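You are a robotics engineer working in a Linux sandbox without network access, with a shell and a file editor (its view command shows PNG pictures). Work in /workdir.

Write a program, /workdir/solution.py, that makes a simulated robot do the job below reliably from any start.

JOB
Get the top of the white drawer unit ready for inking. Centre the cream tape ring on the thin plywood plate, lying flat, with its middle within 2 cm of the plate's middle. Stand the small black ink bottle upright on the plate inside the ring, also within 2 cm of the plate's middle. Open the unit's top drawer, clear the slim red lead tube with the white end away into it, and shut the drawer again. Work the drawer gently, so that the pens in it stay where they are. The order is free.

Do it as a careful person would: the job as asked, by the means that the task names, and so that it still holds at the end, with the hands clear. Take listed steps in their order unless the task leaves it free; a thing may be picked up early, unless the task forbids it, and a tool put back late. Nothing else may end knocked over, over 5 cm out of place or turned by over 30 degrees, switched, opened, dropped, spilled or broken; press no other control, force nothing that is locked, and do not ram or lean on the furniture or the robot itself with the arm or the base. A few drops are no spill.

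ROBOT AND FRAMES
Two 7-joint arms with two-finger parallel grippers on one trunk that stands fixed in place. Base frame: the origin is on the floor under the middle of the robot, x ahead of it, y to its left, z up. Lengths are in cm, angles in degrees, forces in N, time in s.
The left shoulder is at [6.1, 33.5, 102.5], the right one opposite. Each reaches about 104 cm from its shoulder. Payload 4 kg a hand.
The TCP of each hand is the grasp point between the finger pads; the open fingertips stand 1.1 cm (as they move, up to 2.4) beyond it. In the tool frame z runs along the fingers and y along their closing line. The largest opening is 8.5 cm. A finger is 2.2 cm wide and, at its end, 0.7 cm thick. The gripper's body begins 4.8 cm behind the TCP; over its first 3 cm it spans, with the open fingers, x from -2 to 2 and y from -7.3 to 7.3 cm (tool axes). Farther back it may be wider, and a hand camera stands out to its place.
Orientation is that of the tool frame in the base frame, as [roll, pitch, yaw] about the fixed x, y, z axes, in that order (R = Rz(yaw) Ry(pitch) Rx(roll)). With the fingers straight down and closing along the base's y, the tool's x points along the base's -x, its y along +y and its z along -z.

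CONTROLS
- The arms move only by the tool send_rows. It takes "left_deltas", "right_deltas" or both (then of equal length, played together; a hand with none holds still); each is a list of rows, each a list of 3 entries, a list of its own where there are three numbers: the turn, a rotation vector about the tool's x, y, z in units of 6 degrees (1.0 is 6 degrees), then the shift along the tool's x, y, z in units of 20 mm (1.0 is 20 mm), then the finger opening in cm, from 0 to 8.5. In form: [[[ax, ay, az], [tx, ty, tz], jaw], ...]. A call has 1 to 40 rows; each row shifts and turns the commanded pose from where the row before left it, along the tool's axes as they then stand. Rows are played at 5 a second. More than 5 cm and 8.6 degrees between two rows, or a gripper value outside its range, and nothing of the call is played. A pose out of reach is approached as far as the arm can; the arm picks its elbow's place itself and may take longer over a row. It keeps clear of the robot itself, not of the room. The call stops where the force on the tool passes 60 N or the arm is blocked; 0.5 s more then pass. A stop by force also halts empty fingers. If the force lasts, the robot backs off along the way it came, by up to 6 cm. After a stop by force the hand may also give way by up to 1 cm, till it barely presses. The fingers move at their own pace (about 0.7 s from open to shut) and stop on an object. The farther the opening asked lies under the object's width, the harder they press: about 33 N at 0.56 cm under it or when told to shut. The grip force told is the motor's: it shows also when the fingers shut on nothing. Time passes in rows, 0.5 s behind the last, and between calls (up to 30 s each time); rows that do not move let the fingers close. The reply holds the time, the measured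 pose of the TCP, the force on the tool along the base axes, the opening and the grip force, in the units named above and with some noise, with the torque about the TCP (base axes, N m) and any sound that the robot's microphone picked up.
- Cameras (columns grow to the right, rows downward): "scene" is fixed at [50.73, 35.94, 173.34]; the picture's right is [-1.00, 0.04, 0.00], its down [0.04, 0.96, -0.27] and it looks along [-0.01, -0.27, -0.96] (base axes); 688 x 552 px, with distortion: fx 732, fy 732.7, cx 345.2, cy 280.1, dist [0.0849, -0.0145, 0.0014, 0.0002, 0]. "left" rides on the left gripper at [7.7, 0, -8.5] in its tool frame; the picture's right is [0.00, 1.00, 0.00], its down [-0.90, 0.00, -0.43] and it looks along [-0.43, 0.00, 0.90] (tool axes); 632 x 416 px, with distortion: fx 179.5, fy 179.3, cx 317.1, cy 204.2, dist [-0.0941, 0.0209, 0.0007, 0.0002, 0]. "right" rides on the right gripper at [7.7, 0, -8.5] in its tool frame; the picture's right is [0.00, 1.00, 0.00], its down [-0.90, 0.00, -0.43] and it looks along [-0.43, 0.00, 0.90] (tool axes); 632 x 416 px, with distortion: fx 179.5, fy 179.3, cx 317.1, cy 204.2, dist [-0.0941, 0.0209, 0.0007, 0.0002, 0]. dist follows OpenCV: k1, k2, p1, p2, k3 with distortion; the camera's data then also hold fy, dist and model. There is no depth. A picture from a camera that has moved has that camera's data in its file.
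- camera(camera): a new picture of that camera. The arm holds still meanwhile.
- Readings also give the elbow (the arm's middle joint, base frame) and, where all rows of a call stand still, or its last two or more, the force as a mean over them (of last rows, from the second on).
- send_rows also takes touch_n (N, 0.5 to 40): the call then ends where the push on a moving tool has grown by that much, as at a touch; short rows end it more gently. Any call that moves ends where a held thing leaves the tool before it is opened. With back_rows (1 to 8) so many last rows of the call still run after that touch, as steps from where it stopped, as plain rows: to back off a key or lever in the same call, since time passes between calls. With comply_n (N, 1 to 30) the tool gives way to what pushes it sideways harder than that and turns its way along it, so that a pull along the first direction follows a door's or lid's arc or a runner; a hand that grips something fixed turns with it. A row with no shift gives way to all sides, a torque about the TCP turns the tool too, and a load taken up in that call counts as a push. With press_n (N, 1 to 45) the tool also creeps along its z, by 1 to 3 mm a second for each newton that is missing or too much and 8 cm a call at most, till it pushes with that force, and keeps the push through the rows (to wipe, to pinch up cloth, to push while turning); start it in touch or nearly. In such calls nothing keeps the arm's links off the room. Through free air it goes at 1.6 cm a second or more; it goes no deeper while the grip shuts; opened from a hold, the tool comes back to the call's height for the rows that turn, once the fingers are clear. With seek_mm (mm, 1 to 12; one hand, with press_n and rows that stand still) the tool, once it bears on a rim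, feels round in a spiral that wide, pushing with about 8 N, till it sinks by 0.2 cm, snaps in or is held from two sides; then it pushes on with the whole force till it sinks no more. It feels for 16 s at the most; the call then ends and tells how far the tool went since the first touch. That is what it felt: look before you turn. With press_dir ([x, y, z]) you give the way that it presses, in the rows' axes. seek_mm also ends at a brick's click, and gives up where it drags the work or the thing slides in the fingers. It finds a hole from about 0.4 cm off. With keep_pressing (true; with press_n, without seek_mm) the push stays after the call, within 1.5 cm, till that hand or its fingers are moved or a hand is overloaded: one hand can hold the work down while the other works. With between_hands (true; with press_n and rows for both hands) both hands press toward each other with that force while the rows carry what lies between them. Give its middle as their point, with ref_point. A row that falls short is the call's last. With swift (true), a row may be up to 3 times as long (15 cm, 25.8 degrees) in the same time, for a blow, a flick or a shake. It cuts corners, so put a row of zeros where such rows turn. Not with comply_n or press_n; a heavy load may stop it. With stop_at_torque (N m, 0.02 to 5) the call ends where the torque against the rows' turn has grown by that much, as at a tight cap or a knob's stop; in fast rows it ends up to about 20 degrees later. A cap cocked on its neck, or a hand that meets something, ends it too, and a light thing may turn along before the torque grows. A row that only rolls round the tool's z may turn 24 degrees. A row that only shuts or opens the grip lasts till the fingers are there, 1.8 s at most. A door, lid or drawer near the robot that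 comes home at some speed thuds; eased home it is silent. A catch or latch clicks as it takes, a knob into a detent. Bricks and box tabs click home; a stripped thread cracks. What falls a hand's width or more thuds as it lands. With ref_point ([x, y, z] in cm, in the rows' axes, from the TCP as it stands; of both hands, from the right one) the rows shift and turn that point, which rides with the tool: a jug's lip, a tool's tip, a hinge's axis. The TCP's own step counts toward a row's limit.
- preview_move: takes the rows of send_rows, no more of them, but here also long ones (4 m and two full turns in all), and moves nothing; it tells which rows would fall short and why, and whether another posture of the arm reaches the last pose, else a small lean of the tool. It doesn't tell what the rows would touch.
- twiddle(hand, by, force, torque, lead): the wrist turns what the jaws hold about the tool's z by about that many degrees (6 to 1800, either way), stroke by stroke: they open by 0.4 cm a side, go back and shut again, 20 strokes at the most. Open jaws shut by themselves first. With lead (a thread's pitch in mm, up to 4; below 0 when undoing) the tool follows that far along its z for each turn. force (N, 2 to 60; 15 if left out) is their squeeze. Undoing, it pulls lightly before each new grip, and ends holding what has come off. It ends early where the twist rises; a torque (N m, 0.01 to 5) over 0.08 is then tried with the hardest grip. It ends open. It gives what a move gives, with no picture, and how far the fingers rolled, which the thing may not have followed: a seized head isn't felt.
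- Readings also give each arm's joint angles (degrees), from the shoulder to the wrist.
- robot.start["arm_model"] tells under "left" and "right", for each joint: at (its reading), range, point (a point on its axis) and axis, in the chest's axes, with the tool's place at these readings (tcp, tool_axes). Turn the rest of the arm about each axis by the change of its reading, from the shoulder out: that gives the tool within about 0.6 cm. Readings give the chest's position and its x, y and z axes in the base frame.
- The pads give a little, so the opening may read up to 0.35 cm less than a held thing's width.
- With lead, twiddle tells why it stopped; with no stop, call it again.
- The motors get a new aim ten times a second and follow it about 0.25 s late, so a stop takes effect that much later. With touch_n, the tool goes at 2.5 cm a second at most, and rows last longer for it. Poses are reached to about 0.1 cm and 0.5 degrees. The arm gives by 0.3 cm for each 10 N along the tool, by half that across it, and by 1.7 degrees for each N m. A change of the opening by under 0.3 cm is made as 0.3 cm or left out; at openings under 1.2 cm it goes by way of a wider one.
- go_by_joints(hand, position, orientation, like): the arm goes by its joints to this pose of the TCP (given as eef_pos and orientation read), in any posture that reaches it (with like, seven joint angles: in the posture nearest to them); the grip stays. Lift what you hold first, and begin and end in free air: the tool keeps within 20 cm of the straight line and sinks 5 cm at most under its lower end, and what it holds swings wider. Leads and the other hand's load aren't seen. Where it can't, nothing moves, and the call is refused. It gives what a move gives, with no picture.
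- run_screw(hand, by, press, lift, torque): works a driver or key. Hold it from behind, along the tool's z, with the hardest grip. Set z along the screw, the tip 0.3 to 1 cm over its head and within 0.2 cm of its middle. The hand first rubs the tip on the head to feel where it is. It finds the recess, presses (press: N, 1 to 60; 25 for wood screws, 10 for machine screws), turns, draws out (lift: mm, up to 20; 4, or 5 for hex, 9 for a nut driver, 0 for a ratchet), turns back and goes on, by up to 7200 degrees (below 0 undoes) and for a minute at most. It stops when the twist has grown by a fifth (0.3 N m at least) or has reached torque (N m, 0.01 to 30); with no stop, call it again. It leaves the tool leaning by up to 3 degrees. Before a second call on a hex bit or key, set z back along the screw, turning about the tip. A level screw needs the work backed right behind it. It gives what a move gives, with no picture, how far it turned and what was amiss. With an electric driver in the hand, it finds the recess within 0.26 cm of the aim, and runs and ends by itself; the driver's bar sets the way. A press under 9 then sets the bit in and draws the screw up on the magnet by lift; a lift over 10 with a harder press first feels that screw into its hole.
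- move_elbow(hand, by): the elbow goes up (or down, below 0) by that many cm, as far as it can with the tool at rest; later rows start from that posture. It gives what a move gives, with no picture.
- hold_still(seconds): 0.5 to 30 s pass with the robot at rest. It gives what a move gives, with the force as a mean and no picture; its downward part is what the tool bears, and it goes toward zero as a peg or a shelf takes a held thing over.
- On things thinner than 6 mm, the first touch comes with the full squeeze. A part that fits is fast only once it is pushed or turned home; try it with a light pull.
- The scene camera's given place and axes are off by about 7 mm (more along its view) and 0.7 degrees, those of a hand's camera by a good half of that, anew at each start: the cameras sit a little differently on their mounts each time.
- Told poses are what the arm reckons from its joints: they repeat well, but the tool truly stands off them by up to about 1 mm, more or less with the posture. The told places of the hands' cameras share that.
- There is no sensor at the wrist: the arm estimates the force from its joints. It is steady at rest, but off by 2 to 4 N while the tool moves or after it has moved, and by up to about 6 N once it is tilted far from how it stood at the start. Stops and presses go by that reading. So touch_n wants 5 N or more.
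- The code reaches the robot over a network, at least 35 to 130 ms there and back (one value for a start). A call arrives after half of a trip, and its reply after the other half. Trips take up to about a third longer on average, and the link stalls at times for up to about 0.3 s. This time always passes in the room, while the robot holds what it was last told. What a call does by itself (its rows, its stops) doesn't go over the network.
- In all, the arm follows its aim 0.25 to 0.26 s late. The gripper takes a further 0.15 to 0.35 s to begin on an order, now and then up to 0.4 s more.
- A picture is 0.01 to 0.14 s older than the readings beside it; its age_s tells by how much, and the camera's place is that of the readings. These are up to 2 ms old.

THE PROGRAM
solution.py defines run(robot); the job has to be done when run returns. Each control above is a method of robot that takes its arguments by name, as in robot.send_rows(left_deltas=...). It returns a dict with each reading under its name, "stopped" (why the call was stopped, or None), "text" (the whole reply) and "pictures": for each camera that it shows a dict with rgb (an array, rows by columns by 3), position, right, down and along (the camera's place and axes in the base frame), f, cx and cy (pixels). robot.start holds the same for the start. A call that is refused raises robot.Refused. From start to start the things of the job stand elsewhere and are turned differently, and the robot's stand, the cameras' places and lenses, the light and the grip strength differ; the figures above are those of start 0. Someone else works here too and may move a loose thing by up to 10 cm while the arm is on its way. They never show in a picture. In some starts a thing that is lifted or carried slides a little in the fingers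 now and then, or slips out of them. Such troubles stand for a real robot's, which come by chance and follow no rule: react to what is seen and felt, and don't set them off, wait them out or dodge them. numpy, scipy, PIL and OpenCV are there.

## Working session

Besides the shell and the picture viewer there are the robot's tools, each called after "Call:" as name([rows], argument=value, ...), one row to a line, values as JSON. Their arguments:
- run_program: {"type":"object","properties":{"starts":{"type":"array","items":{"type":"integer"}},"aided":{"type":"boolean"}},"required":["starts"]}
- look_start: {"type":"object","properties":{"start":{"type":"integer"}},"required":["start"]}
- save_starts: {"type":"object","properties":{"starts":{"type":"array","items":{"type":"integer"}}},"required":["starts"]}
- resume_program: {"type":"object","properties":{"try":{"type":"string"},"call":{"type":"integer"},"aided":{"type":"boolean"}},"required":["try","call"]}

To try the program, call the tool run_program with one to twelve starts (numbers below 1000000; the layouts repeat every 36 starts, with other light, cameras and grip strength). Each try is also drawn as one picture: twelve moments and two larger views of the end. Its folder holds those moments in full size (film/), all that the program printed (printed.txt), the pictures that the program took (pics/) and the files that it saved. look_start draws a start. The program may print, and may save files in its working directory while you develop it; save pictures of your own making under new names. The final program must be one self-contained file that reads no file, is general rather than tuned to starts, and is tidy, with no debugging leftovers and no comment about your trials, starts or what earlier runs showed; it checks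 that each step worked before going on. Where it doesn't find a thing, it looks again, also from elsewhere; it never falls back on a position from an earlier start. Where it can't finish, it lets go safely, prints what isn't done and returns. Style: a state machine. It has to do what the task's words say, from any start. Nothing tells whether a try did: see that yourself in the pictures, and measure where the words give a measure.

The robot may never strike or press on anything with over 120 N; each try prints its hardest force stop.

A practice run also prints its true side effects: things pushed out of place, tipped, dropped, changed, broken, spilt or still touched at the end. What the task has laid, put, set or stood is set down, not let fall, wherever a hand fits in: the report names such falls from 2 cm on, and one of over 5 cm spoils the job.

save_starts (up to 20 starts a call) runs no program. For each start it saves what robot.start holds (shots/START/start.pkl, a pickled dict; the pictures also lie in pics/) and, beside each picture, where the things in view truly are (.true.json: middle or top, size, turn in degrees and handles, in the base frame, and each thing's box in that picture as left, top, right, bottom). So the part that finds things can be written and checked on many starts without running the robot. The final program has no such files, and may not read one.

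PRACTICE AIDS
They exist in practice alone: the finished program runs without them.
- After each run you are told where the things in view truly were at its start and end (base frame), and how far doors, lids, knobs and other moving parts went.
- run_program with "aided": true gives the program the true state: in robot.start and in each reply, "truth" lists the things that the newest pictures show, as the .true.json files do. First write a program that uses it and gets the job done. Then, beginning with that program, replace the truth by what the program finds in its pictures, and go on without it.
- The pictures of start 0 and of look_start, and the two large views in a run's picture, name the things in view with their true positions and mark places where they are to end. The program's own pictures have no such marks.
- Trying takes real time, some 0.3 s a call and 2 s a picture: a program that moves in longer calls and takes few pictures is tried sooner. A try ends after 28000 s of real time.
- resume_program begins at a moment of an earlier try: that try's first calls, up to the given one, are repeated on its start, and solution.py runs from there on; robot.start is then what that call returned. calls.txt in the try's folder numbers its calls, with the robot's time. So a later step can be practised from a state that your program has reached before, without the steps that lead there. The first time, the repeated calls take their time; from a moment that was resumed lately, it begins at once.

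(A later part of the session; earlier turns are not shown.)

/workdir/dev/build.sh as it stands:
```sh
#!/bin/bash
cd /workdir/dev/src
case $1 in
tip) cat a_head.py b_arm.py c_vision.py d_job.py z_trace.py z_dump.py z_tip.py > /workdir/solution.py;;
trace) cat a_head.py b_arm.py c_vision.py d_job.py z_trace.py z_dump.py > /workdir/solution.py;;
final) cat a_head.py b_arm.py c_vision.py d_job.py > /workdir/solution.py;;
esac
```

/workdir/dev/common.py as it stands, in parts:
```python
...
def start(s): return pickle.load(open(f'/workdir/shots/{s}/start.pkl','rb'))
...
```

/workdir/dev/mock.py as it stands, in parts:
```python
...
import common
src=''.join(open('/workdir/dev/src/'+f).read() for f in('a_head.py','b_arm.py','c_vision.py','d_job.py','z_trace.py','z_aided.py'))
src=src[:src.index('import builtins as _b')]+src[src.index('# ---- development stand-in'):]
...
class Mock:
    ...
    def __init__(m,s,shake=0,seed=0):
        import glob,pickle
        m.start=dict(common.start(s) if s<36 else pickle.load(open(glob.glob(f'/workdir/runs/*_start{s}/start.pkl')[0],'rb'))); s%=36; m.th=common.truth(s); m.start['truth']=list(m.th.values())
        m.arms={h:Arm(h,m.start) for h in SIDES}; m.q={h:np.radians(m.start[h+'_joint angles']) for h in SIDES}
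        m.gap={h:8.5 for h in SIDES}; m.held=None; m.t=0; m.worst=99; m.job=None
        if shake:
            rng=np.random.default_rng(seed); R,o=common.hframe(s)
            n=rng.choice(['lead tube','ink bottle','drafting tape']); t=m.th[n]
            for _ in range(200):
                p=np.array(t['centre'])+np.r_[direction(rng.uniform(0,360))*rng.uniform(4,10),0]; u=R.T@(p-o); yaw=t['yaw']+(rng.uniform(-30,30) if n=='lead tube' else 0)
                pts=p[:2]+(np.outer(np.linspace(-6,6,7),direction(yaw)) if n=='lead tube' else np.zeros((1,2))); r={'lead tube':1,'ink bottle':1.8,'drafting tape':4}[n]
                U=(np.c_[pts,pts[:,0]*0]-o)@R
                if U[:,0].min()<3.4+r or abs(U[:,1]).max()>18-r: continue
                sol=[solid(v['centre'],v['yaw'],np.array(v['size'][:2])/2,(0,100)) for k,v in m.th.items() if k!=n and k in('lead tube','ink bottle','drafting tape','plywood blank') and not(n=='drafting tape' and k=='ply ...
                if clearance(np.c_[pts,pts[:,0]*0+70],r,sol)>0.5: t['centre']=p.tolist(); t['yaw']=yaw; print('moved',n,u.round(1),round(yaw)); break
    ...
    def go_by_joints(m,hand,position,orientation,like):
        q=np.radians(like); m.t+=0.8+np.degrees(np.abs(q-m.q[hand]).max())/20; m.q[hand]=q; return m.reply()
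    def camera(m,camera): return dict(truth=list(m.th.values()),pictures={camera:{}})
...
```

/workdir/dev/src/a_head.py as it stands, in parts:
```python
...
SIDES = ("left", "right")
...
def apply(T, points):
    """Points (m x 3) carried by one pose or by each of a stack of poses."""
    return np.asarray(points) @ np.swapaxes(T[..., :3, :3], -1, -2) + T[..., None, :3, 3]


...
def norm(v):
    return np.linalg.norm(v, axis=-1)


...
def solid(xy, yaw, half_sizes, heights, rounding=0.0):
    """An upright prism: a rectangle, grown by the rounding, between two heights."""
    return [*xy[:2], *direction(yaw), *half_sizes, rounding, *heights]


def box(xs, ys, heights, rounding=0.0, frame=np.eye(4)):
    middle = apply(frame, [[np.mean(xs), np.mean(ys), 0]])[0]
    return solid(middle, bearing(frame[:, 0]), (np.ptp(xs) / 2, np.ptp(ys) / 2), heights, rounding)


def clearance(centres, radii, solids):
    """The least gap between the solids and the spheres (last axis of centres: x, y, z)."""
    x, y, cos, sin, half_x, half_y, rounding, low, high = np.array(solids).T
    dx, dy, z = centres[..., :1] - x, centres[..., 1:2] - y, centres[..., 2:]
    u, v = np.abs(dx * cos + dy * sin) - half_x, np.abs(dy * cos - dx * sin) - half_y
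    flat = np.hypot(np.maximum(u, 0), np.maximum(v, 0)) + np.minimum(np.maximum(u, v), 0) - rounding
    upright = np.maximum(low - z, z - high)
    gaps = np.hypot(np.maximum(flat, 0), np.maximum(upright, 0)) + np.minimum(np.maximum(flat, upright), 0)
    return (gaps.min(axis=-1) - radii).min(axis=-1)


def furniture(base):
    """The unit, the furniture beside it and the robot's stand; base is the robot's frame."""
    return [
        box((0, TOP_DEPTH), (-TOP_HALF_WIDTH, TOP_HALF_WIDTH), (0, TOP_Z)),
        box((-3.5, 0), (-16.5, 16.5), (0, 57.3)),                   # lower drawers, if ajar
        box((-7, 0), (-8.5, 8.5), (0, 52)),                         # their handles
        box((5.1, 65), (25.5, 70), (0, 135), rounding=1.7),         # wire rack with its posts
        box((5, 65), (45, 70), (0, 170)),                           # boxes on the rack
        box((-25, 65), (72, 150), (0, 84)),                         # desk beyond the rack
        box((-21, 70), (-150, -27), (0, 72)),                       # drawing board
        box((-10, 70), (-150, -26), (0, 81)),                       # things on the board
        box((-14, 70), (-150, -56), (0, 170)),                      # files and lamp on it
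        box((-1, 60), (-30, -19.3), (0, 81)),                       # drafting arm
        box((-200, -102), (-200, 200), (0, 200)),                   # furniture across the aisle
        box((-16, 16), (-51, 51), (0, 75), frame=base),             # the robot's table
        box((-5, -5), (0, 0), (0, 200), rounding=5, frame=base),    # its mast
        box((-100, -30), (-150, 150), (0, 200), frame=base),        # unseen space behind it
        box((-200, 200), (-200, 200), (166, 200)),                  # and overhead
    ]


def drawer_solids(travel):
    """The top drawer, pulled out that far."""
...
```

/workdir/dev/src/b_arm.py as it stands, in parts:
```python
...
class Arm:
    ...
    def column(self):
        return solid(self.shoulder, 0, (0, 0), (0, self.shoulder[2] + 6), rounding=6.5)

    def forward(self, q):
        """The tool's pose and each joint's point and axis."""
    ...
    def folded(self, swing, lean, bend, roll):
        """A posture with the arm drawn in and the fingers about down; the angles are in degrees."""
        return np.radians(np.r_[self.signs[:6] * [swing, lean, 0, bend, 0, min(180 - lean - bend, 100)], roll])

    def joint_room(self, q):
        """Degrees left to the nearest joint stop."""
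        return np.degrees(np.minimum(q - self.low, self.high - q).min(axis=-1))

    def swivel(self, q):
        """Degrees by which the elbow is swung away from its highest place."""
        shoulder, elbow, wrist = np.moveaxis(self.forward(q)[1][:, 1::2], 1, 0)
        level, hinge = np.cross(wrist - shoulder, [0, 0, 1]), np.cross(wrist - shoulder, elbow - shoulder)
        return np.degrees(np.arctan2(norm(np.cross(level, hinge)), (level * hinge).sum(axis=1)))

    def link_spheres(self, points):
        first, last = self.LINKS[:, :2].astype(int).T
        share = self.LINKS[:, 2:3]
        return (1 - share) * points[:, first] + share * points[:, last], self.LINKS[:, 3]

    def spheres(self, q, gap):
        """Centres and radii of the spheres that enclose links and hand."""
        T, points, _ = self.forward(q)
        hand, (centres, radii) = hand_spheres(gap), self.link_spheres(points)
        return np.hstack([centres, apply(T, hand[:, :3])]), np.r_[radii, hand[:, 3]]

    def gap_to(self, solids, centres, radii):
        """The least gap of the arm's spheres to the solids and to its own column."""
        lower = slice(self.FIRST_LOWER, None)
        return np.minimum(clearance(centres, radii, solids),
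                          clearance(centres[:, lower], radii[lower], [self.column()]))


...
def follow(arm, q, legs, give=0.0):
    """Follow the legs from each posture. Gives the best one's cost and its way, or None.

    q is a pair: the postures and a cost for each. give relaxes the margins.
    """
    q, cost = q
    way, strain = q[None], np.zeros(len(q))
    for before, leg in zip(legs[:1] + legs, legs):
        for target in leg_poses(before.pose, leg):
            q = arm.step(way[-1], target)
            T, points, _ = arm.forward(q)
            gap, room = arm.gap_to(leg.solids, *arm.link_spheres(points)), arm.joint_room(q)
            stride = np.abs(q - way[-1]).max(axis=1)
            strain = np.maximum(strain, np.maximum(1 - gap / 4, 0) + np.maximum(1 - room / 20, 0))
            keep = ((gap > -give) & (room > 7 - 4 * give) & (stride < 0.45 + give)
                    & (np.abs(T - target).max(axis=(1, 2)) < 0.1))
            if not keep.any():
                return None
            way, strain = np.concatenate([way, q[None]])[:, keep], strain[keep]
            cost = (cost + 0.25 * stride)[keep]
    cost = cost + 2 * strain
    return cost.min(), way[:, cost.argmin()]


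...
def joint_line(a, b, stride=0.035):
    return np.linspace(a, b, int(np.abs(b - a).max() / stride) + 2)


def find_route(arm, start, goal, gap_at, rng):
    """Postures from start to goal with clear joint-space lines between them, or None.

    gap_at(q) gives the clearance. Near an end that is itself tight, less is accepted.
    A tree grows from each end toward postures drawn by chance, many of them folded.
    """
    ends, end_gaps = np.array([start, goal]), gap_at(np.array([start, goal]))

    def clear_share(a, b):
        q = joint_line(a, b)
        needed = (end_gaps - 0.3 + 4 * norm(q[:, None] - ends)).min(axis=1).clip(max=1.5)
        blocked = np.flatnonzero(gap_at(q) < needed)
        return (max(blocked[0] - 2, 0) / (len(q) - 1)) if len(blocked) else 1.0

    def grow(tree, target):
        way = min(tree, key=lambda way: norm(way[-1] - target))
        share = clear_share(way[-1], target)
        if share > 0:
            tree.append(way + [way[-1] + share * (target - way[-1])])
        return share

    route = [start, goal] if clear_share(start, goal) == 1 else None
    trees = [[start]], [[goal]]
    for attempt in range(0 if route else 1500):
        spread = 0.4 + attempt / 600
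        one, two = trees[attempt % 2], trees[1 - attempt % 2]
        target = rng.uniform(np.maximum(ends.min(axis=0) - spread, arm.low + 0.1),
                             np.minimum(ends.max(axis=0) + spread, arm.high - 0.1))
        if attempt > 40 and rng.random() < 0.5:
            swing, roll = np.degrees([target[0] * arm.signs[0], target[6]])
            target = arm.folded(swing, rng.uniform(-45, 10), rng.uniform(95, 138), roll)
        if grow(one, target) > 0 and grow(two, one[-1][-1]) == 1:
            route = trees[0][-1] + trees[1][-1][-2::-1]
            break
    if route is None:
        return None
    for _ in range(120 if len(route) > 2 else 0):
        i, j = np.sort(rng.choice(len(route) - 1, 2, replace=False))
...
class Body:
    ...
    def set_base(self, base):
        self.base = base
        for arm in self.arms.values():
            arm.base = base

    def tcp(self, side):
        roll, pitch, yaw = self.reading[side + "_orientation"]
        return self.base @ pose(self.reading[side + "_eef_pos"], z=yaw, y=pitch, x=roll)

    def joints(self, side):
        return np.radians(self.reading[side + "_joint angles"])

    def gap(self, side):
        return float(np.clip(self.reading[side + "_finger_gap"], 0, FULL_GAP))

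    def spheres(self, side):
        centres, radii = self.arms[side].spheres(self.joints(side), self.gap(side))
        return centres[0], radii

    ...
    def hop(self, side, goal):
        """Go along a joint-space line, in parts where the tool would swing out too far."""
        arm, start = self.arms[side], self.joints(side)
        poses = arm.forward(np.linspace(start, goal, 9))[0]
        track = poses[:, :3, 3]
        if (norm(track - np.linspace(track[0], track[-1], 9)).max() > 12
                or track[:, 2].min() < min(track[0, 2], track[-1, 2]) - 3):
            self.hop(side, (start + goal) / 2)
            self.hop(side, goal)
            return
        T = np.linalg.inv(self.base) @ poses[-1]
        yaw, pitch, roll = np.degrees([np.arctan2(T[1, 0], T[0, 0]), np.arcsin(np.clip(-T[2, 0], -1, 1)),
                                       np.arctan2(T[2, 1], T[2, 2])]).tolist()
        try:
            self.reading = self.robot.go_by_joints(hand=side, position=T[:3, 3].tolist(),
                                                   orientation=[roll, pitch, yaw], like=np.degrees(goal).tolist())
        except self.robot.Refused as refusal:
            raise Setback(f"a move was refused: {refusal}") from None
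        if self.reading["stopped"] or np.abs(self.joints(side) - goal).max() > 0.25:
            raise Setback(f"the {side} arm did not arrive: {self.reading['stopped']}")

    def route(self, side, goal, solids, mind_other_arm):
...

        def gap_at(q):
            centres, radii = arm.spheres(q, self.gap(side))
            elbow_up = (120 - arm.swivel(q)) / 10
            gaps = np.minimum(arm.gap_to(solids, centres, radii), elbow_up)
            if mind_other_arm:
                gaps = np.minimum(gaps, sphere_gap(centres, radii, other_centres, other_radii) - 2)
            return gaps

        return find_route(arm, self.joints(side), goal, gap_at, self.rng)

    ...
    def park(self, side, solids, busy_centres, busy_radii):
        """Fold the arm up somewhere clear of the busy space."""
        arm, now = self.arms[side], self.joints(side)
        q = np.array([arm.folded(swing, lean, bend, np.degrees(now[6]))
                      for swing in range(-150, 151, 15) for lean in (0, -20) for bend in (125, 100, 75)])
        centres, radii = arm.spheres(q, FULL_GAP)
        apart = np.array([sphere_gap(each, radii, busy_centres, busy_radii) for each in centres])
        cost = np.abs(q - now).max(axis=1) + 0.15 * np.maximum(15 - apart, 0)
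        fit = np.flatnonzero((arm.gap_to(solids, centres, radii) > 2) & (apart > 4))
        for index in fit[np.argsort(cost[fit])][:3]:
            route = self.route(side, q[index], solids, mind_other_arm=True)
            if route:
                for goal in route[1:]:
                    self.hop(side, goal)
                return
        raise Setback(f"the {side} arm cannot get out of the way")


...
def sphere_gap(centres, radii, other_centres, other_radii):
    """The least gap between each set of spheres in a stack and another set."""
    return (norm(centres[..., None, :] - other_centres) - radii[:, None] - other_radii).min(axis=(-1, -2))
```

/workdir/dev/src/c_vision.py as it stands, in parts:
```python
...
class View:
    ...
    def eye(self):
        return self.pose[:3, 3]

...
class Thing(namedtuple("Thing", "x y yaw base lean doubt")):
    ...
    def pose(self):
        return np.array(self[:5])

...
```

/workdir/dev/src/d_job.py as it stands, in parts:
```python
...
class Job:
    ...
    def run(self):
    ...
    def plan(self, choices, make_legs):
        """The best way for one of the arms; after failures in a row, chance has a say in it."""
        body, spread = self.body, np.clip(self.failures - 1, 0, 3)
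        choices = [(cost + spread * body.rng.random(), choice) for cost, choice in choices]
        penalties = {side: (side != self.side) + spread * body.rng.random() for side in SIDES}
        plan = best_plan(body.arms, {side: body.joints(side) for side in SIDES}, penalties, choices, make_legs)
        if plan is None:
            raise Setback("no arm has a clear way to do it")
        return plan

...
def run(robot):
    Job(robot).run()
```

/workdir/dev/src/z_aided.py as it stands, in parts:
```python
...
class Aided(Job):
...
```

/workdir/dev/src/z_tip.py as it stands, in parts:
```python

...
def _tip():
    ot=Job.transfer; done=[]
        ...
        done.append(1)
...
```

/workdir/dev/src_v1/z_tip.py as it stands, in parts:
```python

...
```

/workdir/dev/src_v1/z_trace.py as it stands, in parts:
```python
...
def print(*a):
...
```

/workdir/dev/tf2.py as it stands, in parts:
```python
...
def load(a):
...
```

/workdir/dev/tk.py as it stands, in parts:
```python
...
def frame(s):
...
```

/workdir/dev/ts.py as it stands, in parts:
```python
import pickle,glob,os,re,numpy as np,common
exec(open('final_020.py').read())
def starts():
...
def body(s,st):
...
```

View /workdir/dev/rack2.png

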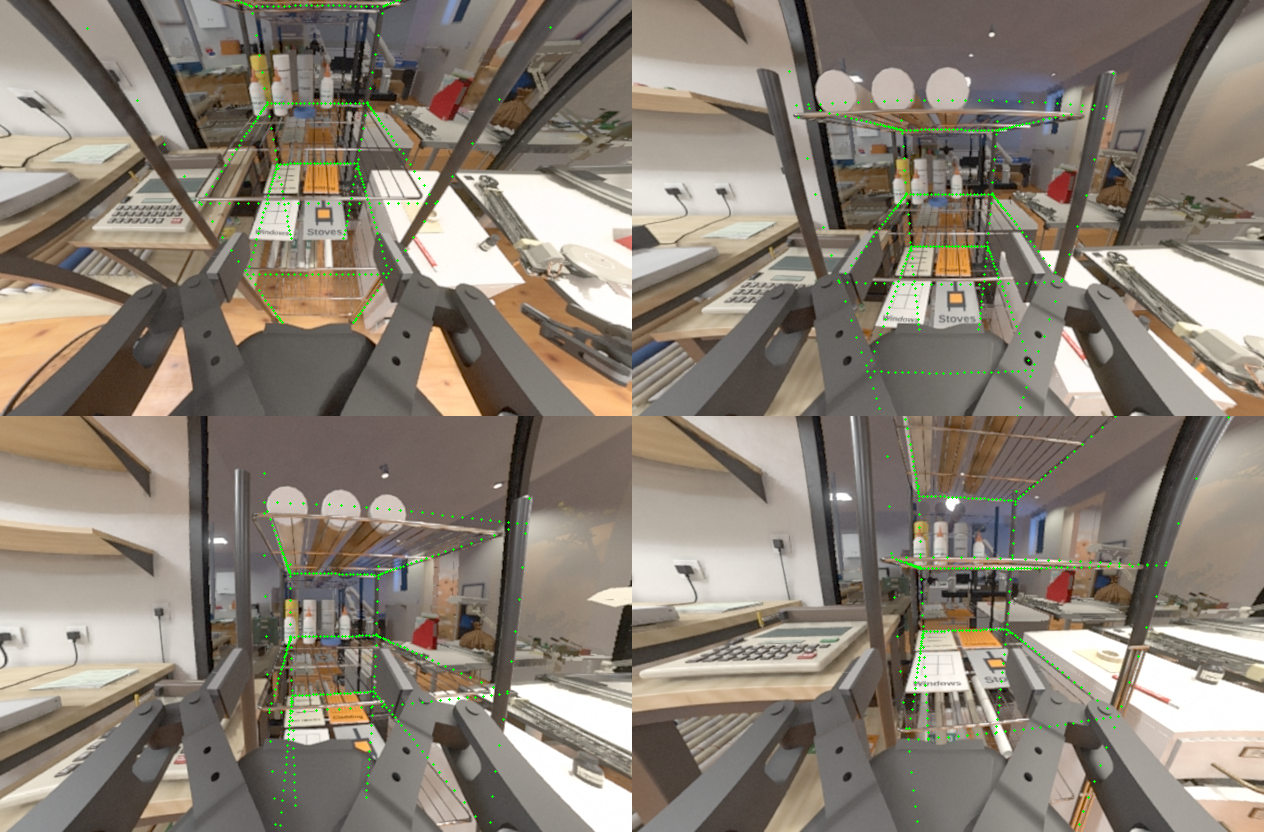

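```bash
cd /workdir/dev; cat > tk4.py <<'EOF'
from tk import *
F=[f[:-4] for f in sorted(glob.glob('/workdir/runs/030_start5/pics/*left.png'))][-4:]
Ui=np.linalg.inv(frame(5))
def R(i,uv):
    c=json.load(open(F[i-1]+'.json')); c.setdefault('f',c.get('fx'))
    return apply(Ui,[c['position']])[0],Ui[:3,:3]@common.ray(c,[uv])[0]
def T(n,l):
    p,e=common.tri([R(*a) for a in l]); print(n,p.round(1),e)
T('left post top',[(2,(135,71)),(3,(240,56))]); T('right post top',[(2,(475,73)),(3,(521,81))])
T('130 left',[(2,(165,116)),(3,(255,99))]); T('130 right',[(2,(451,115)),(3,(503,117))])
T('100 left',[(1,(197,200)),(4,(248,142))]); T('100 right',[(1,(420,199)),(4,(513,150))])
for a,b in (((203,90),(287,90)),((261,89),(341,93)),((315,89),(388,96))): T('tube',[(2,a),(3,b)])
o,d=R(2,(261,68)); print('tube top',o+d*(10-o[0])/d[0])
T('glue',[(1,(256,97)),(2,(266,190)),(4,(288,132))])
T('machine front right',[(1,(193,233)),(4,(197,260))]);T('machine back right',[(1,(207,168)),(4,(232,207))])
for i,uv in ((1,(100,112)),(1,(190,220)),(4,(230,2)),(4,(248,234)),(2,(170,200))):
    o,d=R(i,uv); print('post at x=5.1',(o+d*(5.1-o[0])/d[0]).round(1))
EOF
python3 tk4.py; grep -n "def clearance" -A10 src/a_head.py src/b_arm.py | head -3; grep -n "^def \|^class " src/a_head.py src/b_arm.py | cut -c1-70; cat rt.py | head -50
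```

```text
left post top [  5.6  71.4 134.3] [0.06, 0.06]
right post top [  5.8  25.9 134.4] [0.2, 0.2]
130 left [  6.8  69.6 128.9] [0.08, 0.08]
130 right [  7.2  27.1 129.1] [0.04, 0.04]
100 left [ 6.2 69.6 99.9] [0.23, 0.23]
100 right [ 6.2 27.9 99.8] [0.06, 0.06]
tube [ 11.2  65.4 133. ] [0.23, 0.23]
tube [ 11.5  56.  132.9] [0.12, 0.12]
tube [ 11.3  47.4 132.8] [0.04, 0.04]
tube top [ 10.          55.46617351 135.53198636]
glue [ 48.2  67.  106.5] [0.18, 0.16, 0.06]
machine front right [14.2 85.1 77.8] [0.34, 0.34]
machine back right [40.3 87.9 83.1] [2.11, 2.11]
post at x=5.1 [  5.1  73.7 116.1]
post at x=5.1 [ 5.1 72.6 95.3]
post at x=5.1 [  5.1  70.5 115.4]
post at x=5.1 [ 5.1 70.6 87.3]
post at x=5.1 [  5.1  70.5 116.3]
src/a_head.py:114:def clearance(centres, radii, solids):
src/a_head.py-115-    """The least gap between the solids and the spheres (last axis of centres: x, y, z)."""
src/a_head.py-116-    x, y, cos, sin, half_x, half_y, rounding, low, high = np.array(solids).T
src/a_head.py:40:class Setback(Exception):
src/a_head.py:46:def pose(position=(0, 0, 0), **turns):
src/a_head.py:55:def tool_pose(position, heading, tilt):
src/a_head.py:60:def raised(T, height):
src/a_head.py:64:def backed(T, distance):
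src/a_head.py:68:def apply(T, points):
src/a_head.py:73:def offset(a, b):
src/a_head.py:78:def between(a, b, shares):
src/a_head.py:87:def norm(v):
src/a_head.py:91:def direction(heading):
src/a_head.py:95:def bearing(v):
src/a_head.py:99:def grid(*axes):
src/a_head.py:104:def solid(xy, yaw, half_sizes, heights, rounding=0.0
src/a_head.py:109:def box(xs, ys, heights, rounding=0.0, frame=np.eye(
src/a_head.py:114:def clearance(centres, radii, solids):
src/a_head.py:125:def furniture(base):
src/a_head.py:146:def drawer_solids(travel):
src/b_arm.py:3:def fingertip(gap):
src/b_arm.py:8:def hand_spheres(gap):
src/b_arm.py:25:class Arm:
src/b_arm.py:152:def leg_poses(start, leg):
src/b_arm.py:158:def hand_fits(legs, give=0.0):
src/b_arm.py:168:def follow(arm, q, legs, give=0.0):
src/b_arm.py:192:def best_plan(arms, postures, penalties, choices, mak
src/b_arm.py:213:def joint_line(a, b, stride=0.035):
src/b_arm.py:217:def find_route(arm, start, goal, gap_at, rng):
src/b_arm.py:266:class Body:
src/b_arm.py:391:def other(side):
src/b_arm.py:395:def sphere_gap(centres, radii, other_centres, other_r
import sys,io,contextlib
from mock import *
def one(a):
    s,seed=a; m=Mock(s); J=Aided(m)
    with contextlib.redirect_stdout(io.StringIO()): J.find_unit()
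    J.scene.travel=22; J.body.rng=np.random.default_rng(seed); t=time.process_time()
    goal=np.radians([33, 63, 72, 91, -57, 85, -157] if s==22 else [29, 60, 41, 60, -37, 71, 69])
    r=J.body.route('left',goal,J.free_solids(),False)
    return s,seed,'%.1f'%(time.process_time()-t),r and [np.degrees(q).round().astype(int).tolist() for q in r[1:-1]]
if __name__=='__main__':
    from multiprocessing import Pool
    with Pool(2) as p:
        for r in p.imap(one,[(s,k) for s in(22,105,130,141) for k in range(4)]): print(*r,flush=True)
```

```bash
cd /workdir/dev; cat >> tk4.py <<'EOF'
print('--')
T('lower bracket tip',[(3,(155,160)),(4,(134,86))]); T('upper tip',[(3,(152,103)),(2,(115,42))]); T('lower back',[(3,(157,134)),(4,(133,55))]); T('lower front',[(3,(100,116)),(4,(70,10))])
EOF
python3 tk4.py | sed -n '/--/,$p'; cp -r src src_v2; python3 - <<'EOF'
import re
p='/workdir/dev/src/a_head.py'; s=open(p).read()
s=s.replace('''def clearance(centres, radii, solids):
    """The least gap between the solids and the spheres (last axis of centres: x, y, z)."""
''','''def solid_gaps(centres, radii, solids):
    """The gap between each sphere (last axis of centres: x, y, z) and each solid."""
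''')
s=s.replace('''    return (gaps.min(axis=-1) - radii).min(axis=-1)
''','''    return gaps - np.asarray(radii)[..., None]


def clearance(centres, radii, solids):
    return solid_gaps(centres, radii, solids).min(axis=(-1, -2))
''')
s=s.replace('''        box((5.1, 65), (25.5, 70), (0, 135), rounding=1.7),         # wire rack with its posts
        box((5, 65), (45, 70), (0, 170)),                           # boxes on the rack
''','''        box((5.1, 65), (25.5, 71.3), (0, 135), rounding=1.7),       # wire rack, as a whole
        box((5.4, 5.4), (25.7, 25.7), (0, 135), rounding=1.7),      # its parts, for an arm that
        box((5.4, 5.4), (71.3, 71.3), (0, 135), rounding=1.7),      # has to come out of it: posts,
        box((6, 65), (27, 70), (98.5, 100.5)),                      # shelves,
        box((6, 65), (27, 70), (128, 130)),
        box((42, 65), (44, 70), (100, 122)),                        # bottles
        box((9, 65), (43, 70), (130, 138)),                         # and mailing tubes
''')
open(p,'w').write(s)
p='/workdir/dev/src/b_arm.py'; s=open(p).read()
s=s.replace('''    def gap_to(self, solids, centres, radii):
        """The least gap of the arm's spheres to the solids and to its own column."""
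        lower = slice(self.FIRST_LOWER, None)
        return np.minimum(clearance(centres, radii, solids),
                          clearance(centres[:, lower], radii[lower], [self.column()]))
''','''    def gaps_to(self, solids, centres, radii):
        """For each posture, the gaps of all its spheres to all solids and to the arm's own column."""
        lower = slice(self.FIRST_LOWER, None)
        return np.hstack([solid_gaps(centres, radii, solids).reshape(len(centres), -1),
                          solid_gaps(centres[:, lower], radii[lower], [self.column()])[..., 0]])
''')
s=s.replace("gap, room = arm.gap_to(leg.solids, *arm.link_spheres(points)), arm.joint_room(q)","gap, room = arm.gaps_to(leg.solids, *arm.link_spheres(points)).min(axis=1), arm.joint_room(q)")
s=s.replace("def find_route(arm, start, goal, gap_at, rng):","def find_route(arm, start, goal, gaps_at, rng):")
s=s.replace('''    gap_at(q) gives the clearance. Near an end that is itself tight, less is accepted.
''','''    gaps_at(q) gives a row of gaps. Only one that is tight at an end may be so near that end.
''')
s=s.replace("ends, end_gaps = np.array([start, goal]), gap_at(np.array([start, goal]))","ends, end_gaps = np.array([start, goal]), gaps_at(np.array([start, goal]))")
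s=s.replace('''4 * norm(q[:, None] - ends)).min(axis=1).clip(max=1.5)
        blocked = np.flatnonzero(gap_at(q) < needed)''','''4 * norm(q[:, None] - ends)[..., None]).min(axis=1).clip(max=1.5)
        blocked = np.flatnonzero((gaps_at(q) < needed).any(axis=1))''')
s=s.replace('''        def gap_at(q):
            centres, radii = arm.spheres(q, self.gap(side))
            elbow_up = (120 - arm.swivel(q)) / 10
            gaps = np.minimum(arm.gap_to(solids, centres, radii), elbow_up)
            if mind_other_arm:
                gaps = np.minimum(gaps, sphere_gap(centres, radii, other_centres, other_radii) - 2)
            return gaps

        return find_route(arm, self.joints(side), goal, gap_at, self.rng)''','''        def gaps_at(q):
            centres, radii = arm.spheres(q, self.gap(side))
            elbow_up = (120 - arm.swivel(q)) / 10
            gaps = np.c_[arm.gaps_to(solids, centres, radii), elbow_up]
            return np.c_[gaps, sphere_gap(centres, radii, other_centres, other_radii) - 2] if mind_other_arm else gaps

        return find_route(arm, self.joints(side), goal, gaps_at, self.rng)''')
s=s.replace("(arm.gap_to(solids, centres, radii) > 2)","(arm.gaps_to(solids, centres, radii).min(axis=1) > 2)")
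open(p,'w').write(s)
EOF
grep -n "gap_to\|gap_at" src/[a-d]_*.py; sed -i "s/exec(open('final_020.py').read())/exec(''.join(open('\/workdir\/dev\/src\/'+f).read() for f in('a_head.py','b_arm.py','c_vision.py','d_job.py')))/" ts.py; python3 - <<'EOF'
from ts import *
b=body(605,common.start(605)); F=furniture(b.base)
for q in ([-67.8,21.3,10.8,72.0,-3.9,87.1,-101.9],[-69.6,18.9,11.2,78.3,-4.1,83.3,-98.4]):
    c,r=b.arms['left'].spheres(np.radians(q),8.5); g=solid_gaps(c,r,F)[0]; print(g.min(axis=0)[3:10].round(1),g.argmin(axis=0)[3:10])
EOF
```

```text
--
lower bracket tip [ 69.1 134.5 129.6] [0.34, 0.34]
upper tip [ 75.2 139.6 165.1] [5.2, 5.2]
lower back [ 73.2 135.6 143.2] [0.03, 0.03]
lower front [ 44.5 128.3 139.5] [2.83, 2.83]
[-4.2 25.9  0.2  7.5 -0.3 18.2 -3.6] [43  4  7 39 10 49  8]
[-3.5 26.5 -1.   6.1 -0.  20.8 -3.9] [43  4  8 39 10 48  8]
```

Call:
save_starts(starts=[700,701,702,703,704,705,706,707,708,709,710,711,712,713,714,715,716,717,718,719])

```text
shots/700: start.pkl, pics/000_scene.true.json, pics/000_right.true.json, pics/000_left.true.json
shots/701: start.pkl, pics/000_scene.true.json, pics/000_right.true.json, pics/000_left.true.json
shots/702: start.pkl, pics/000_scene.true.json, pics/000_right.true.json, pics/000_left.true.json
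shots/703: start.pkl, pics/000_scene.true.json, pics/000_right.true.json, pics/000_left.true.json
shots/704: start.pkl, pics/000_scene.true.json, pics/000_right.true.json, pics/000_left.true.json
shots/705: start.pkl, pics/000_scene.true.json, pics/000_right.true.json, pics/000_left.true.json
shots/706: start.pkl, pics/000_scene.true.json, pics/000_right.true.json, pics/000_left.true.json
shots/707: start.pkl, pics/000_scene.true.json, pics/000_right.true.json, pics/000_left.true.json
shots/708: start.pkl, pics/000_scene.true.json, pics/000_right.true.json, pics/000_left.true.json
shots/709: start.pkl, pics/000_scene.true.json, pics/000_right.true.json, pics/000_left.true.json
shots/710: start.pkl, pics/000_scene.true.json, pics/000_right.true.json, pics/000_left.true.json
shots/711: start.pkl, pics/000_scene.true.json, pics/000_right.true.json, pics/000_left.true.json
shots/712: start.pkl, pics/000_scene.true.json, pics/000_right.true.json, pics/000_left.true.json
shots/713: start.pkl, pics/000_scene.true.json, pics/000_right.true.json, pics/000_left.true.json
shots/714: start.pkl, pics/000_scene.true.json, pics/000_right.true.json, pics/000_left.true.json
shots/715: start.pkl, pics/000_scene.true.json, pics/000_right.true.json, pics/000_left.true.json
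shots/716: start.pkl, pics/000_scene.true.json, pics/000_right.true.json, pics/000_left.true.json
shots/717: start.pkl, pics/000_scene.true.json, pics/000_right.true.json, pics/000_left.true.json
shots/718: start.pkl, pics/000_scene.true.json, pics/000_right.true.json, pics/000_left.true.json
shots/719: start.pkl, pics/000_scene.true.json, pics/000_right.true.json, pics/000_left.true.json
```

Call:
save_starts(starts=[720,721,722,723,724,725,726,727,728,729,730,731,732,733,734,735,736,737,738,739])

```text
shots/720: start.pkl, pics/000_scene.true.json, pics/000_right.true.json, pics/000_left.true.json
shots/721: start.pkl, pics/000_scene.true.json, pics/000_right.true.json, pics/000_left.true.json
shots/722: start.pkl, pics/000_scene.true.json, pics/000_right.true.json, pics/000_left.true.json
shots/723: start.pkl, pics/000_scene.true.json, pics/000_right.true.json, pics/000_left.true.json
shots/724: start.pkl, pics/000_scene.true.json, pics/000_right.true.json, pics/000_left.true.json
shots/725: start.pkl, pics/000_scene.true.json, pics/000_right.true.json, pics/000_left.true.json
shots/726: start.pkl, pics/000_scene.true.json, pics/000_right.true.json, pics/000_left.true.json
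shots/727: start.pkl, pics/000_scene.true.json, pics/000_right.true.json, pics/000_left.true.json
shots/728: start.pkl, pics/000_scene.true.json, pics/000_right.true.json, pics/000_left.true.json
shots/729: start.pkl, pics/000_scene.true.json, pics/000_right.true.json, pics/000_left.true.json
shots/730: start.pkl, pics/000_scene.true.json, pics/000_right.true.json, pics/000_left.true.json
shots/731: start.pkl, pics/000_scene.true.json, pics/000_right.true.json, pics/000_left.true.json
shots/732: start.pkl, pics/000_scene.true.json, pics/000_right.true.json, pics/000_left.true.json
shots/733: start.pkl, pics/000_scene.true.json, pics/000_right.true.json, pics/000_left.true.json
shots/734: start.pkl, pics/000_scene.true.json, pics/000_right.true.json, pics/000_left.true.json
shots/735: start.pkl, pics/000_scene.true.json, pics/000_right.true.json, pics/000_left.true.json
shots/736: start.pkl, pics/000_scene.true.json, pics/000_right.true.json, pics/000_left.true.json
shots/737: start.pkl, pics/000_scene.true.json, pics/000_right.true.json, pics/000_left.true.json
shots/738: start.pkl, pics/000_scene.true.json, pics/000_right.true.json, pics/000_left.true.json
shots/739: start.pkl, pics/000_scene.true.json, pics/000_right.true.json, pics/000_left.true.json
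```

Call:
save_starts(starts=[740,741,742,743,744,745,746,747,748,749,750,751,752,753,754,755,756,757,758,759])

```text
shots/740: start.pkl, pics/000_scene.true.json, pics/000_right.true.json, pics/000_left.true.json
shots/741: start.pkl, pics/000_scene.true.json, pics/000_right.true.json, pics/000_left.true.json
shots/742: start.pkl, pics/000_scene.true.json, pics/000_right.true.json, pics/000_left.true.json
shots/743: start.pkl, pics/000_scene.true.json, pics/000_right.true.json, pics/000_left.true.json
shots/744: start.pkl, pics/000_scene.true.json, pics/000_right.true.json, pics/000_left.true.json
shots/745: start.pkl, pics/000_scene.true.json, pics/000_right.true.json, pics/000_left.true.json
shots/746: start.pkl, pics/000_scene.true.json, pics/000_right.true.json, pics/000_left.true.json
shots/747: start.pkl, pics/000_scene.true.json, pics/000_right.true.json, pics/000_left.true.json
shots/748: start.pkl, pics/000_scene.true.json, pics/000_right.true.json, pics/000_left.true.json
shots/749: start.pkl, pics/000_scene.true.json, pics/000_right.true.json, pics/000_left.true.json
shots/750: start.pkl, pics/000_scene.true.json, pics/000_right.true.json, pics/000_left.true.json
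shots/751: start.pkl, pics/000_scene.true.json, pics/000_right.true.json, pics/000_left.true.json
shots/752: start.pkl, pics/000_scene.true.json, pics/000_right.true.json, pics/000_left.true.json
shots/753: start.pkl, pics/000_scene.true.json, pics/000_right.true.json, pics/000_left.true.json
shots/754: start.pkl, pics/000_scene.true.json, pics/000_right.true.json, pics/000_left.true.json
shots/755: start.pkl, pics/000_scene.true.json, pics/000_right.true.json, pics/000_left.true.json
shots/756: start.pkl, pics/000_scene.true.json, pics/000_right.true.json, pics/000_left.true.json
shots/757: start.pkl, pics/000_scene.true.json, pics/000_right.true.json, pics/000_left.true.json
shots/758: start.pkl, pics/000_scene.true.json, pics/000_right.true.json, pics/000_left.true.json
shots/759: start.pkl, pics/000_scene.true.json, pics/000_right.true.json, pics/000_left.true.json
```

```bash
cd /workdir/dev; python3 - <<'EOF'
p='/workdir/dev/src/a_head.py'; s=open(p).read()
s=s.replace('''        box((-21, 70), (-150, -27), (0, 72)), ''','''        box((30, 80), (115, 200), (0, 200)),                        # wall shelves over it
        box((-21, 70), (-150, -27), (0, 72)), ''')
open(p,'w').write(s)
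p='/workdir/dev/mock.py'; s=open(p).read()
s=s.replace("open('/workdir/dev/src/'+f)","open('/workdir/dev/'+os.environ.get('SRC','src')+'/'+f)")
s=s.replace("common.start(s) if s<36 else","common.start(s) if os.path.exists(f'/workdir/shots/{s}') else")
s=s.replace("        q=np.radians(like); m.t+=","        m.lines=getattr(m,'lines',[])+[(hand,m.q[hand],np.radians(like))]\n        q=np.radians(like); m.t+=")
open(p,'w').write(s)
EOF
cat > tx.py <<'EOF'
# whole job in the mock; how near do the joint moves come to the rack's parts, beyond where they start?
from mock import *
import glob,re,ts
def one(s):
    buf=io.StringIO(); t=time.process_time()
    with contextlib.redirect_stdout(buf):
        m=Mock(s); q0=dict(m.q)
        try: Aided(m).run()
        except Exception as e:
            import traceback; print('CRASH',traceback.format_exc())
    o=buf.getvalue(); open(f'/tmp/mock_{s}_0.txt','w').write(o)
    b=ts.body(s,m.start); P=ts.furniture(b.base)[4:10]; a=b.arms['left']
    g0=ts.solid_gaps(*a.spheres(q0['left'],8.5),P)[0]; worst=0; n=0
    for h,p,q in m.lines:
        if h=='left':
            n+=1; g=ts.solid_gaps(*a.spheres(joint_line(p,q,0.01),8.5),P); worst=min(worst,(g-np.minimum(g0,0.3)).min())
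    notes=[l[:60] for l in o.split('\n') if l and not l.startswith((' ','==','The job is done'))]
    return s,round(float(g0.min()),1),round(float(worst),1),n,round(m.t),round(time.process_time()-t),notes
if __name__=='__main__':
    from multiprocessing import Pool
    S=[int(x) for x in sys.argv[1:]] or sorted({int(x) for x in os.listdir('/workdir/shots') if x.isdigit()}|{s for s,_ in ts.starts()})
    with Pool(2) as p: R=p.map(one,S,1)
    print(len(R),'starts; mean time',np.mean([r[4] for r in R]).round(),'max',max(r[4] for r in R),'cpu max',max(r[5] for r in R),'start gap <0:',sum(r[1]<0 for r in R),'worse:',sum(r[2]<-0.15 for r in R))
    for r in R:
        if r[2]<-0.15 or r[6]: print(str(r)[:200])
EOF
(time SRC=src_v2 python3 tx.py) > tx_old.txt 2>&1; (time python3 tx.py) > tx_new.txt 2>&1; echo finished
```

```text
Still running in the background as job /tmp/bash_jobs.1000/07ace3bc66d0 (pid 9269).
```

```bash
cd /workdir/dev; cat tx_old.txt | head -40; echo; cat tx_new.txt | head -30
```

```text
135 starts; mean time 170.0 max 200 cpu max 9 start gap <0: 34 worse: 7
(4, -0.3, -0.2, 20, 175, 4, [])
(7, -2.3, -5.4, 3, 157, 4, [])
(23, -1.2, -1.3, 4, 171, 5, [])
(605, -3.6, -0.7, 21, 180, 5, [])
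(729, -1.1, -0.2, 4, 163, 4, [])
(730, 1.4, -1.2, 15, 180, 5, [])
(733, -2.9, -4.1, 18, 186, 5, [])

real	5m9.601s
user	9m54.158s
sys	0m6.616s

135 starts; mean time 171.0 max 219 cpu max 253 start gap <0: 34 worse: 0
(7, -2.3, 0.0, 6, 219, 253, ['STOW_TUBE: the left arm cannot get out of the way', 'STOW_TUBE: the left arm cannot get out of the way', 'STAND_BOTTLE: the left arm cannot get out of the way', 'A viewpo

real	7m40.098s
user	14m55.485s
sys	0m5.318s
```

```bash
cd /workdir/dev; python3 - <<'EOF'
from ts import *
for s in (7,733):
    b=body(s,common.start(s)); F=furniture(b.base); a=b.arms['left']; q=b.joints('left')
    c,r=a.spheres(q,8.5); g=solid_gaps(c,r,F)[0]
    print(s,np.degrees(q).round(),'joints',a.forward(q)[1][0][[1,3,5,6]].round().tolist(),'tcp',b.tcp('left')[:3,3].round())
    for i,j in zip(*np.nonzero(g<1.0)):
        if j!=3 or i<11: print('  sphere',i,c[0,i].round(1),r[i],'solid',j,g[i,j].round(1))
    print('  hand in block',g[11:,3].min().round(1))
EOF
grep -v "^    t\|^  look" /tmp/mock_7_0.txt | cut -c1-130 | head -24; python3 -c "
from PIL import Image
ims=[Image.open(f'/workdir/shots/{s}/pics/000_scene.png').convert('RGB').resize((516,414)) for s in (7,733)]
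W=Image.new('RGB',(1032,414))
for i,m in enumerate(ims): W.paste(m,(i*516,0))
W.save('/workdir/dev/m7.png')"
```

```text
7 [-24.  29. -40.  82.  19.  76. 163.] joints [[-17.0, 53.0, 102.0], [2.0, 46.0, 139.0], [16.0, 18.0, 132.0], [16.0, 18.0, 115.0]] tcp [ 16.  18. 101.]
  sphere 3 [ -1.3  46.7 133.1] 7.8 solid 3 -3.1
  sphere 3 [ -1.3  46.7 133.1] 7.8 solid 7 0.1
  sphere 4 [  2.   45.5 139.3] 8.6 solid 3 -4.0
  sphere 4 [  2.   45.5 139.3] 8.6 solid 9 -1.4
  sphere 5 [  5.   39.5 137.7] 7.6 solid 3 -4.9
  sphere 5 [  5.   39.5 137.7] 7.6 solid 7 0.2
  sphere 5 [  5.   39.5 137.7] 7.6 solid 9 -2.3
  sphere 6 [  7.7  34.  136.3] 6.3 solid 3 -5.0
  sphere 6 [  7.7  34.  136.3] 6.3 solid 4 0.8
  sphere 6 [  7.7  34.  136.3] 6.3 solid 7 -0.0
  sphere 7 [ 10.2  29.1 134.9] 5.8 solid 3 -5.9
  sphere 7 [ 10.2  29.1 134.9] 5.8 solid 4 -1.6
  sphere 7 [ 10.2  29.1 134.9] 5.8 solid 7 -0.9
  sphere 8 [ 12.9  23.7 133.5] 6.6 solid 3 -6.5
  sphere 8 [ 12.9  23.7 133.5] 6.6 solid 4 -0.5
  sphere 8 [ 12.9  23.7 133.5] 6.6 solid 7 -1.8
  sphere 9 [ 15.6  18.2 132. ] 7.3 solid 3 -1.7
  sphere 10 [ 15.6  18.2 124.5] 6.0 solid 3 -0.4
  sphere 59 [  9.8  24.  110.9] 3.1 solid 4 -0.1
  hand in block -4.3
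733 [ -67.   21.   11.   70.   -4.   89. -102.] joints [[-22.0, 53.0, 102.0], [-8.0, 58.0, 142.0], [19.0, 75.0, 141.0], [19.0, 75.0, 125.0]] tcp [ 19.  75. 110.]
  sphere 6 [  3.   65.3 141.5] 6.3 solid 3 0.2
  sphere 6 [  3.   65.3 141.5] 6.3 solid 9 0.7
  sphere 7 [  7.8  68.2 141.4] 5.8 solid 3 0.6
  sphere 7 [  7.8  68.2 141.4] 5.8 solid 9 -2.2
  sphere 8 [ 13.2  71.5 141.4] 6.6 solid 3 -0.2
  sphere 8 [ 13.2  71.5 141.4] 6.6 solid 9 -2.9
  sphere 9 [ 18.6  74.7 141.3] 7.3 solid 3 -0.8
  sphere 9 [ 18.6  74.7 141.3] 7.3 solid 9 -1.5
  sphere 10 [ 18.6  74.7 133.8] 6.0 solid 3 -4.3
  sphere 10 [ 18.6  74.7 133.8] 6.0 solid 7 0.0
  sphere 10 [ 18.6  74.7 133.8] 6.0 solid 9 -1.3
  sphere 58 [ 18.6  74.7 128.9] 5.0 solid 7 -0.3
  sphere 58 [ 18.6  74.7 128.9] 5.0 solid 9 -0.1
  hand in block -4.6
== SURVEY
  plan right [0, 45] cost 2.2 q [18, 31, -24, 122, -17, -16, 29] cpu 0.0
  plan right [45, 18] cost 3.7 q [23, 64, -13, 33, -4, 75, 63] cpu 0.0
== OPEN_DRAWER
  plan right [62, 90, -30] cost 2.7 q [-1, 83, -10, 101, -106, 58, 82] cpu 0.4
== STOW_TUBE
  plan right [30, 33] cost 2.3 q [0, 39, 0, 125, -78, 33, 149] cpu 0.0
  plan right [180, 12, 0, 0, [-10.2, -6.5], 0, False] cost 2.5 q [47, 63, 13, 46, -23, 65, 56] cpu 0.5
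STOW_TUBE: the left arm cannot get out of the way
== RECOVER
== SURVEY
  plan right [45, 18] cost 3.7 q [29, 64, 13, 34, -29, 77, 71] cpu 0.0
  plan right [15, 55] cost 2.2 q [34, 48, 33, 123, -119, 67, 151] cpu 0.0
  plan right [0, 18] cost 2.3 q [80, 37, 64, 127, -72, 40, 79] cpu 0.0
== STOW_TUBE
  plan right [0, 18] cost 1.4 q [80, 37, 64, 127, -72, 40, 79] cpu 0.0
  plan right [180, 12, 0, 0, [-10.2, -6.5], 0, False] cost 2.1 q [62, 72, 64, 47, -70, 81, 71] cpu 0.3
STOW_TUBE: the left arm cannot get out of the way
== RECOVER
== SURVEY
  plan right [30, 18] cost 5.0 q [52, 65, 67, 56, -74, 82, 74] cpu 0.0
  plan right [15, 55] cost 2.4 q [54, 67, 70, 124, -124, 97, 133] cpu 0.0
  plan right [0, 18] cost 3.4 q [80, 37, 64, 127, -72, 40, 79] cpu 0.0
== CENTRE_RING
```

View /workdir/dev/m7.png

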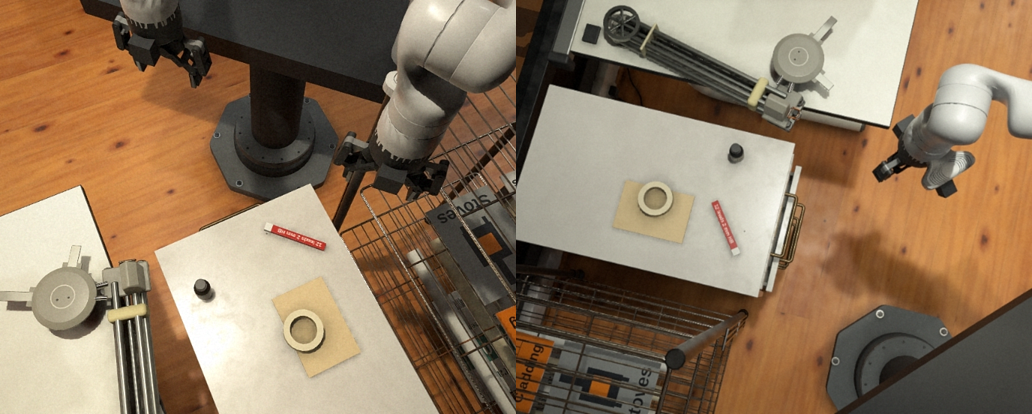

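```bash
cd /workdir/dev; python3 - <<'EOF'
p='/workdir/dev/src/b_arm.py'; s=open(p).read()
s=s.replace('''    A tree grows from each end toward postures drawn by chance, many of them folded.
''','''    A tree grows from each end, out of tight places and toward postures drawn by chance.
''')
s=s.replace('''    def grow(tree, target):
''','''    def way_out(q):
        gaps = gaps_at(q + 0.01 * np.eye(8, 7))
        slopes = (gaps[:7] - gaps[7])[:, gaps[7] < 2]
        steps = rng.normal(size=(4000, 7))
        steps *= 0.25 / norm(steps)[:, None]
        return np.clip(q + steps[(steps @ slopes).min(axis=1, initial=np.inf).argmax()], arm.low + 0.1, arm.high - 0.1)

    def grow(tree, target):
''')
s=s.replace('''        if attempt > 40 and rng.random() < 0.5:
''','''        if rng.random() < 0.25:
            target = way_out(one[-1][-1])
        elif attempt > 40 and rng.random() < 0.5:
''')
open(p,'w').write(s)
p='/workdir/dev/src/d_job.py'; s=open(p).read()
s=s.replace('''        penalties = {side: (side != self.side) + spread * body.rng.random() for side in SIDES}
''','''        hemmed_in = {side: max(-clearance(*body.spheres(side), furniture(body.base)), 0) for side in SIDES}
        penalties = {side: (side != self.side) + hemmed_in[side] + spread * body.rng.random() for side in SIDES}
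''')
open(p,'w').write(s)
EOF
cat > ty.py <<'EOF'
# can the left arm be brought out from every start posture, with different seeds?
import os; os.environ['OPENBLAS_NUM_THREADS']='1'
import time,sys
from ts import *
def all_starts():
    D=dict(starts())
    for x in os.listdir('/workdir/shots'):
        if x.isdigit(): D[int(x)]=common.start(int(x))
    return D
def one(a):
    s,seed=a; b=body(s,D[s]); b.rng=np.random.default_rng(seed); rng=np.random.default_rng(seed+s)
    b.set_base(pose((*rng.normal(0,0.3,2),0),z=rng.normal(0,0.2))@b.base)
    S=furniture(b.base)+drawer_solids(22); t=time.process_time(); got=[]
    b.hop=lambda side,goal: got.append(goal)
    c,r=b.arms['left'].spheres(b.joints('left'),8.5)
    try: b.park('left',S,c[0,-20:],r[-20:])
    except Setback as e: return s,seed,None,round(time.process_time()-t,1)
    return s,seed,len(got),round(time.process_time()-t,1)
D=all_starts()
if __name__=='__main__':
    from multiprocessing import Pool
    hard=[s for s in D if clearance(*(b:=body(s,D[s])).spheres('left'),furniture(b.base))<-1]
    print(len(D),len(hard))
    with Pool(2) as p: R=p.map(one,[(s,k) for s in hard for k in range(3)],1)
    print([r for r in R if r[2] is None or r[3]>2.5]); print([r for r in R if r[0] in(7,605,733)])
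EOF
time python3 ty.py
```

```text
135 32
[(193, 0, 5, 2.7), (193, 1, 6, 4.7), (193, 2, 6, 3.3)]
[(7, 0, 5, 1.0), (7, 1, 7, 1.9), (7, 2, 5, 1.3), (605, 0, 5, 0.5), (605, 1, 3, 0.5), (605, 2, 4, 0.5), (733, 0, 5, 0.6), (733, 1, 4, 0.5), (733, 2, 4, 0.5)]
real	0m30.639s
user	0m53.489s
sys	0m5.311s
```

```bash
cd /workdir/dev; python3 - <<'EOF'
p='/workdir/dev/src/b_arm.py'; s=open(p).read()
s=s.replace('''        arm, start = self.arms[side], self.joints(side)
        poses = arm.forward(np.linspace(start, goal, 9))[0]
''','''        line = np.linspace(self.joints(side), goal, 9)
        poses = self.arms[side].forward(line)[0]
''')
s=s.replace('''            self.hop(side, (start + goal) / 2)
''','''            # Stop with the wrist bent: a straight one can split its roll between two joints.
            self.hop(side, max(line[[4, 3, 5]], key=lambda q: min(abs(q[5]), 0.2)))
''')
open(p,'w').write(s)
EOF
awk 'length>120' src/[a-d]_*.py; (time python3 tx.py) 2>&1 | head -20; for k in 3 6; do python3 mock.py $k | grep -v "<The job is done.>" | cut -c1-60,300-420; done; grep -h "^[A-Z_]*: \|CRASH\|Not done\|A viewpoint" /tmp/mock_*_3.txt /tmp/mock_*_6.txt | sort | uniq -c; grep -l "The job is done" /tmp/mock_*_3.txt /tmp/mock_*_6.txt | wc -l
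```

```text
135 starts; mean time 170.0 max 197 cpu max 9 start gap <0: 34 worse: 0

real	5m15.406s
user	10m13.979s
sys	0m5.008s
75
```

```bash
cd /workdir/dev; ./build.sh final; cp ../solution.py final_031.py; python3 -m pyflakes ../solution.py 2>/dev/null; python3 -c "import ast;ast.parse(open('/workdir/solution.py').read())"
```

```text
(no output)
```

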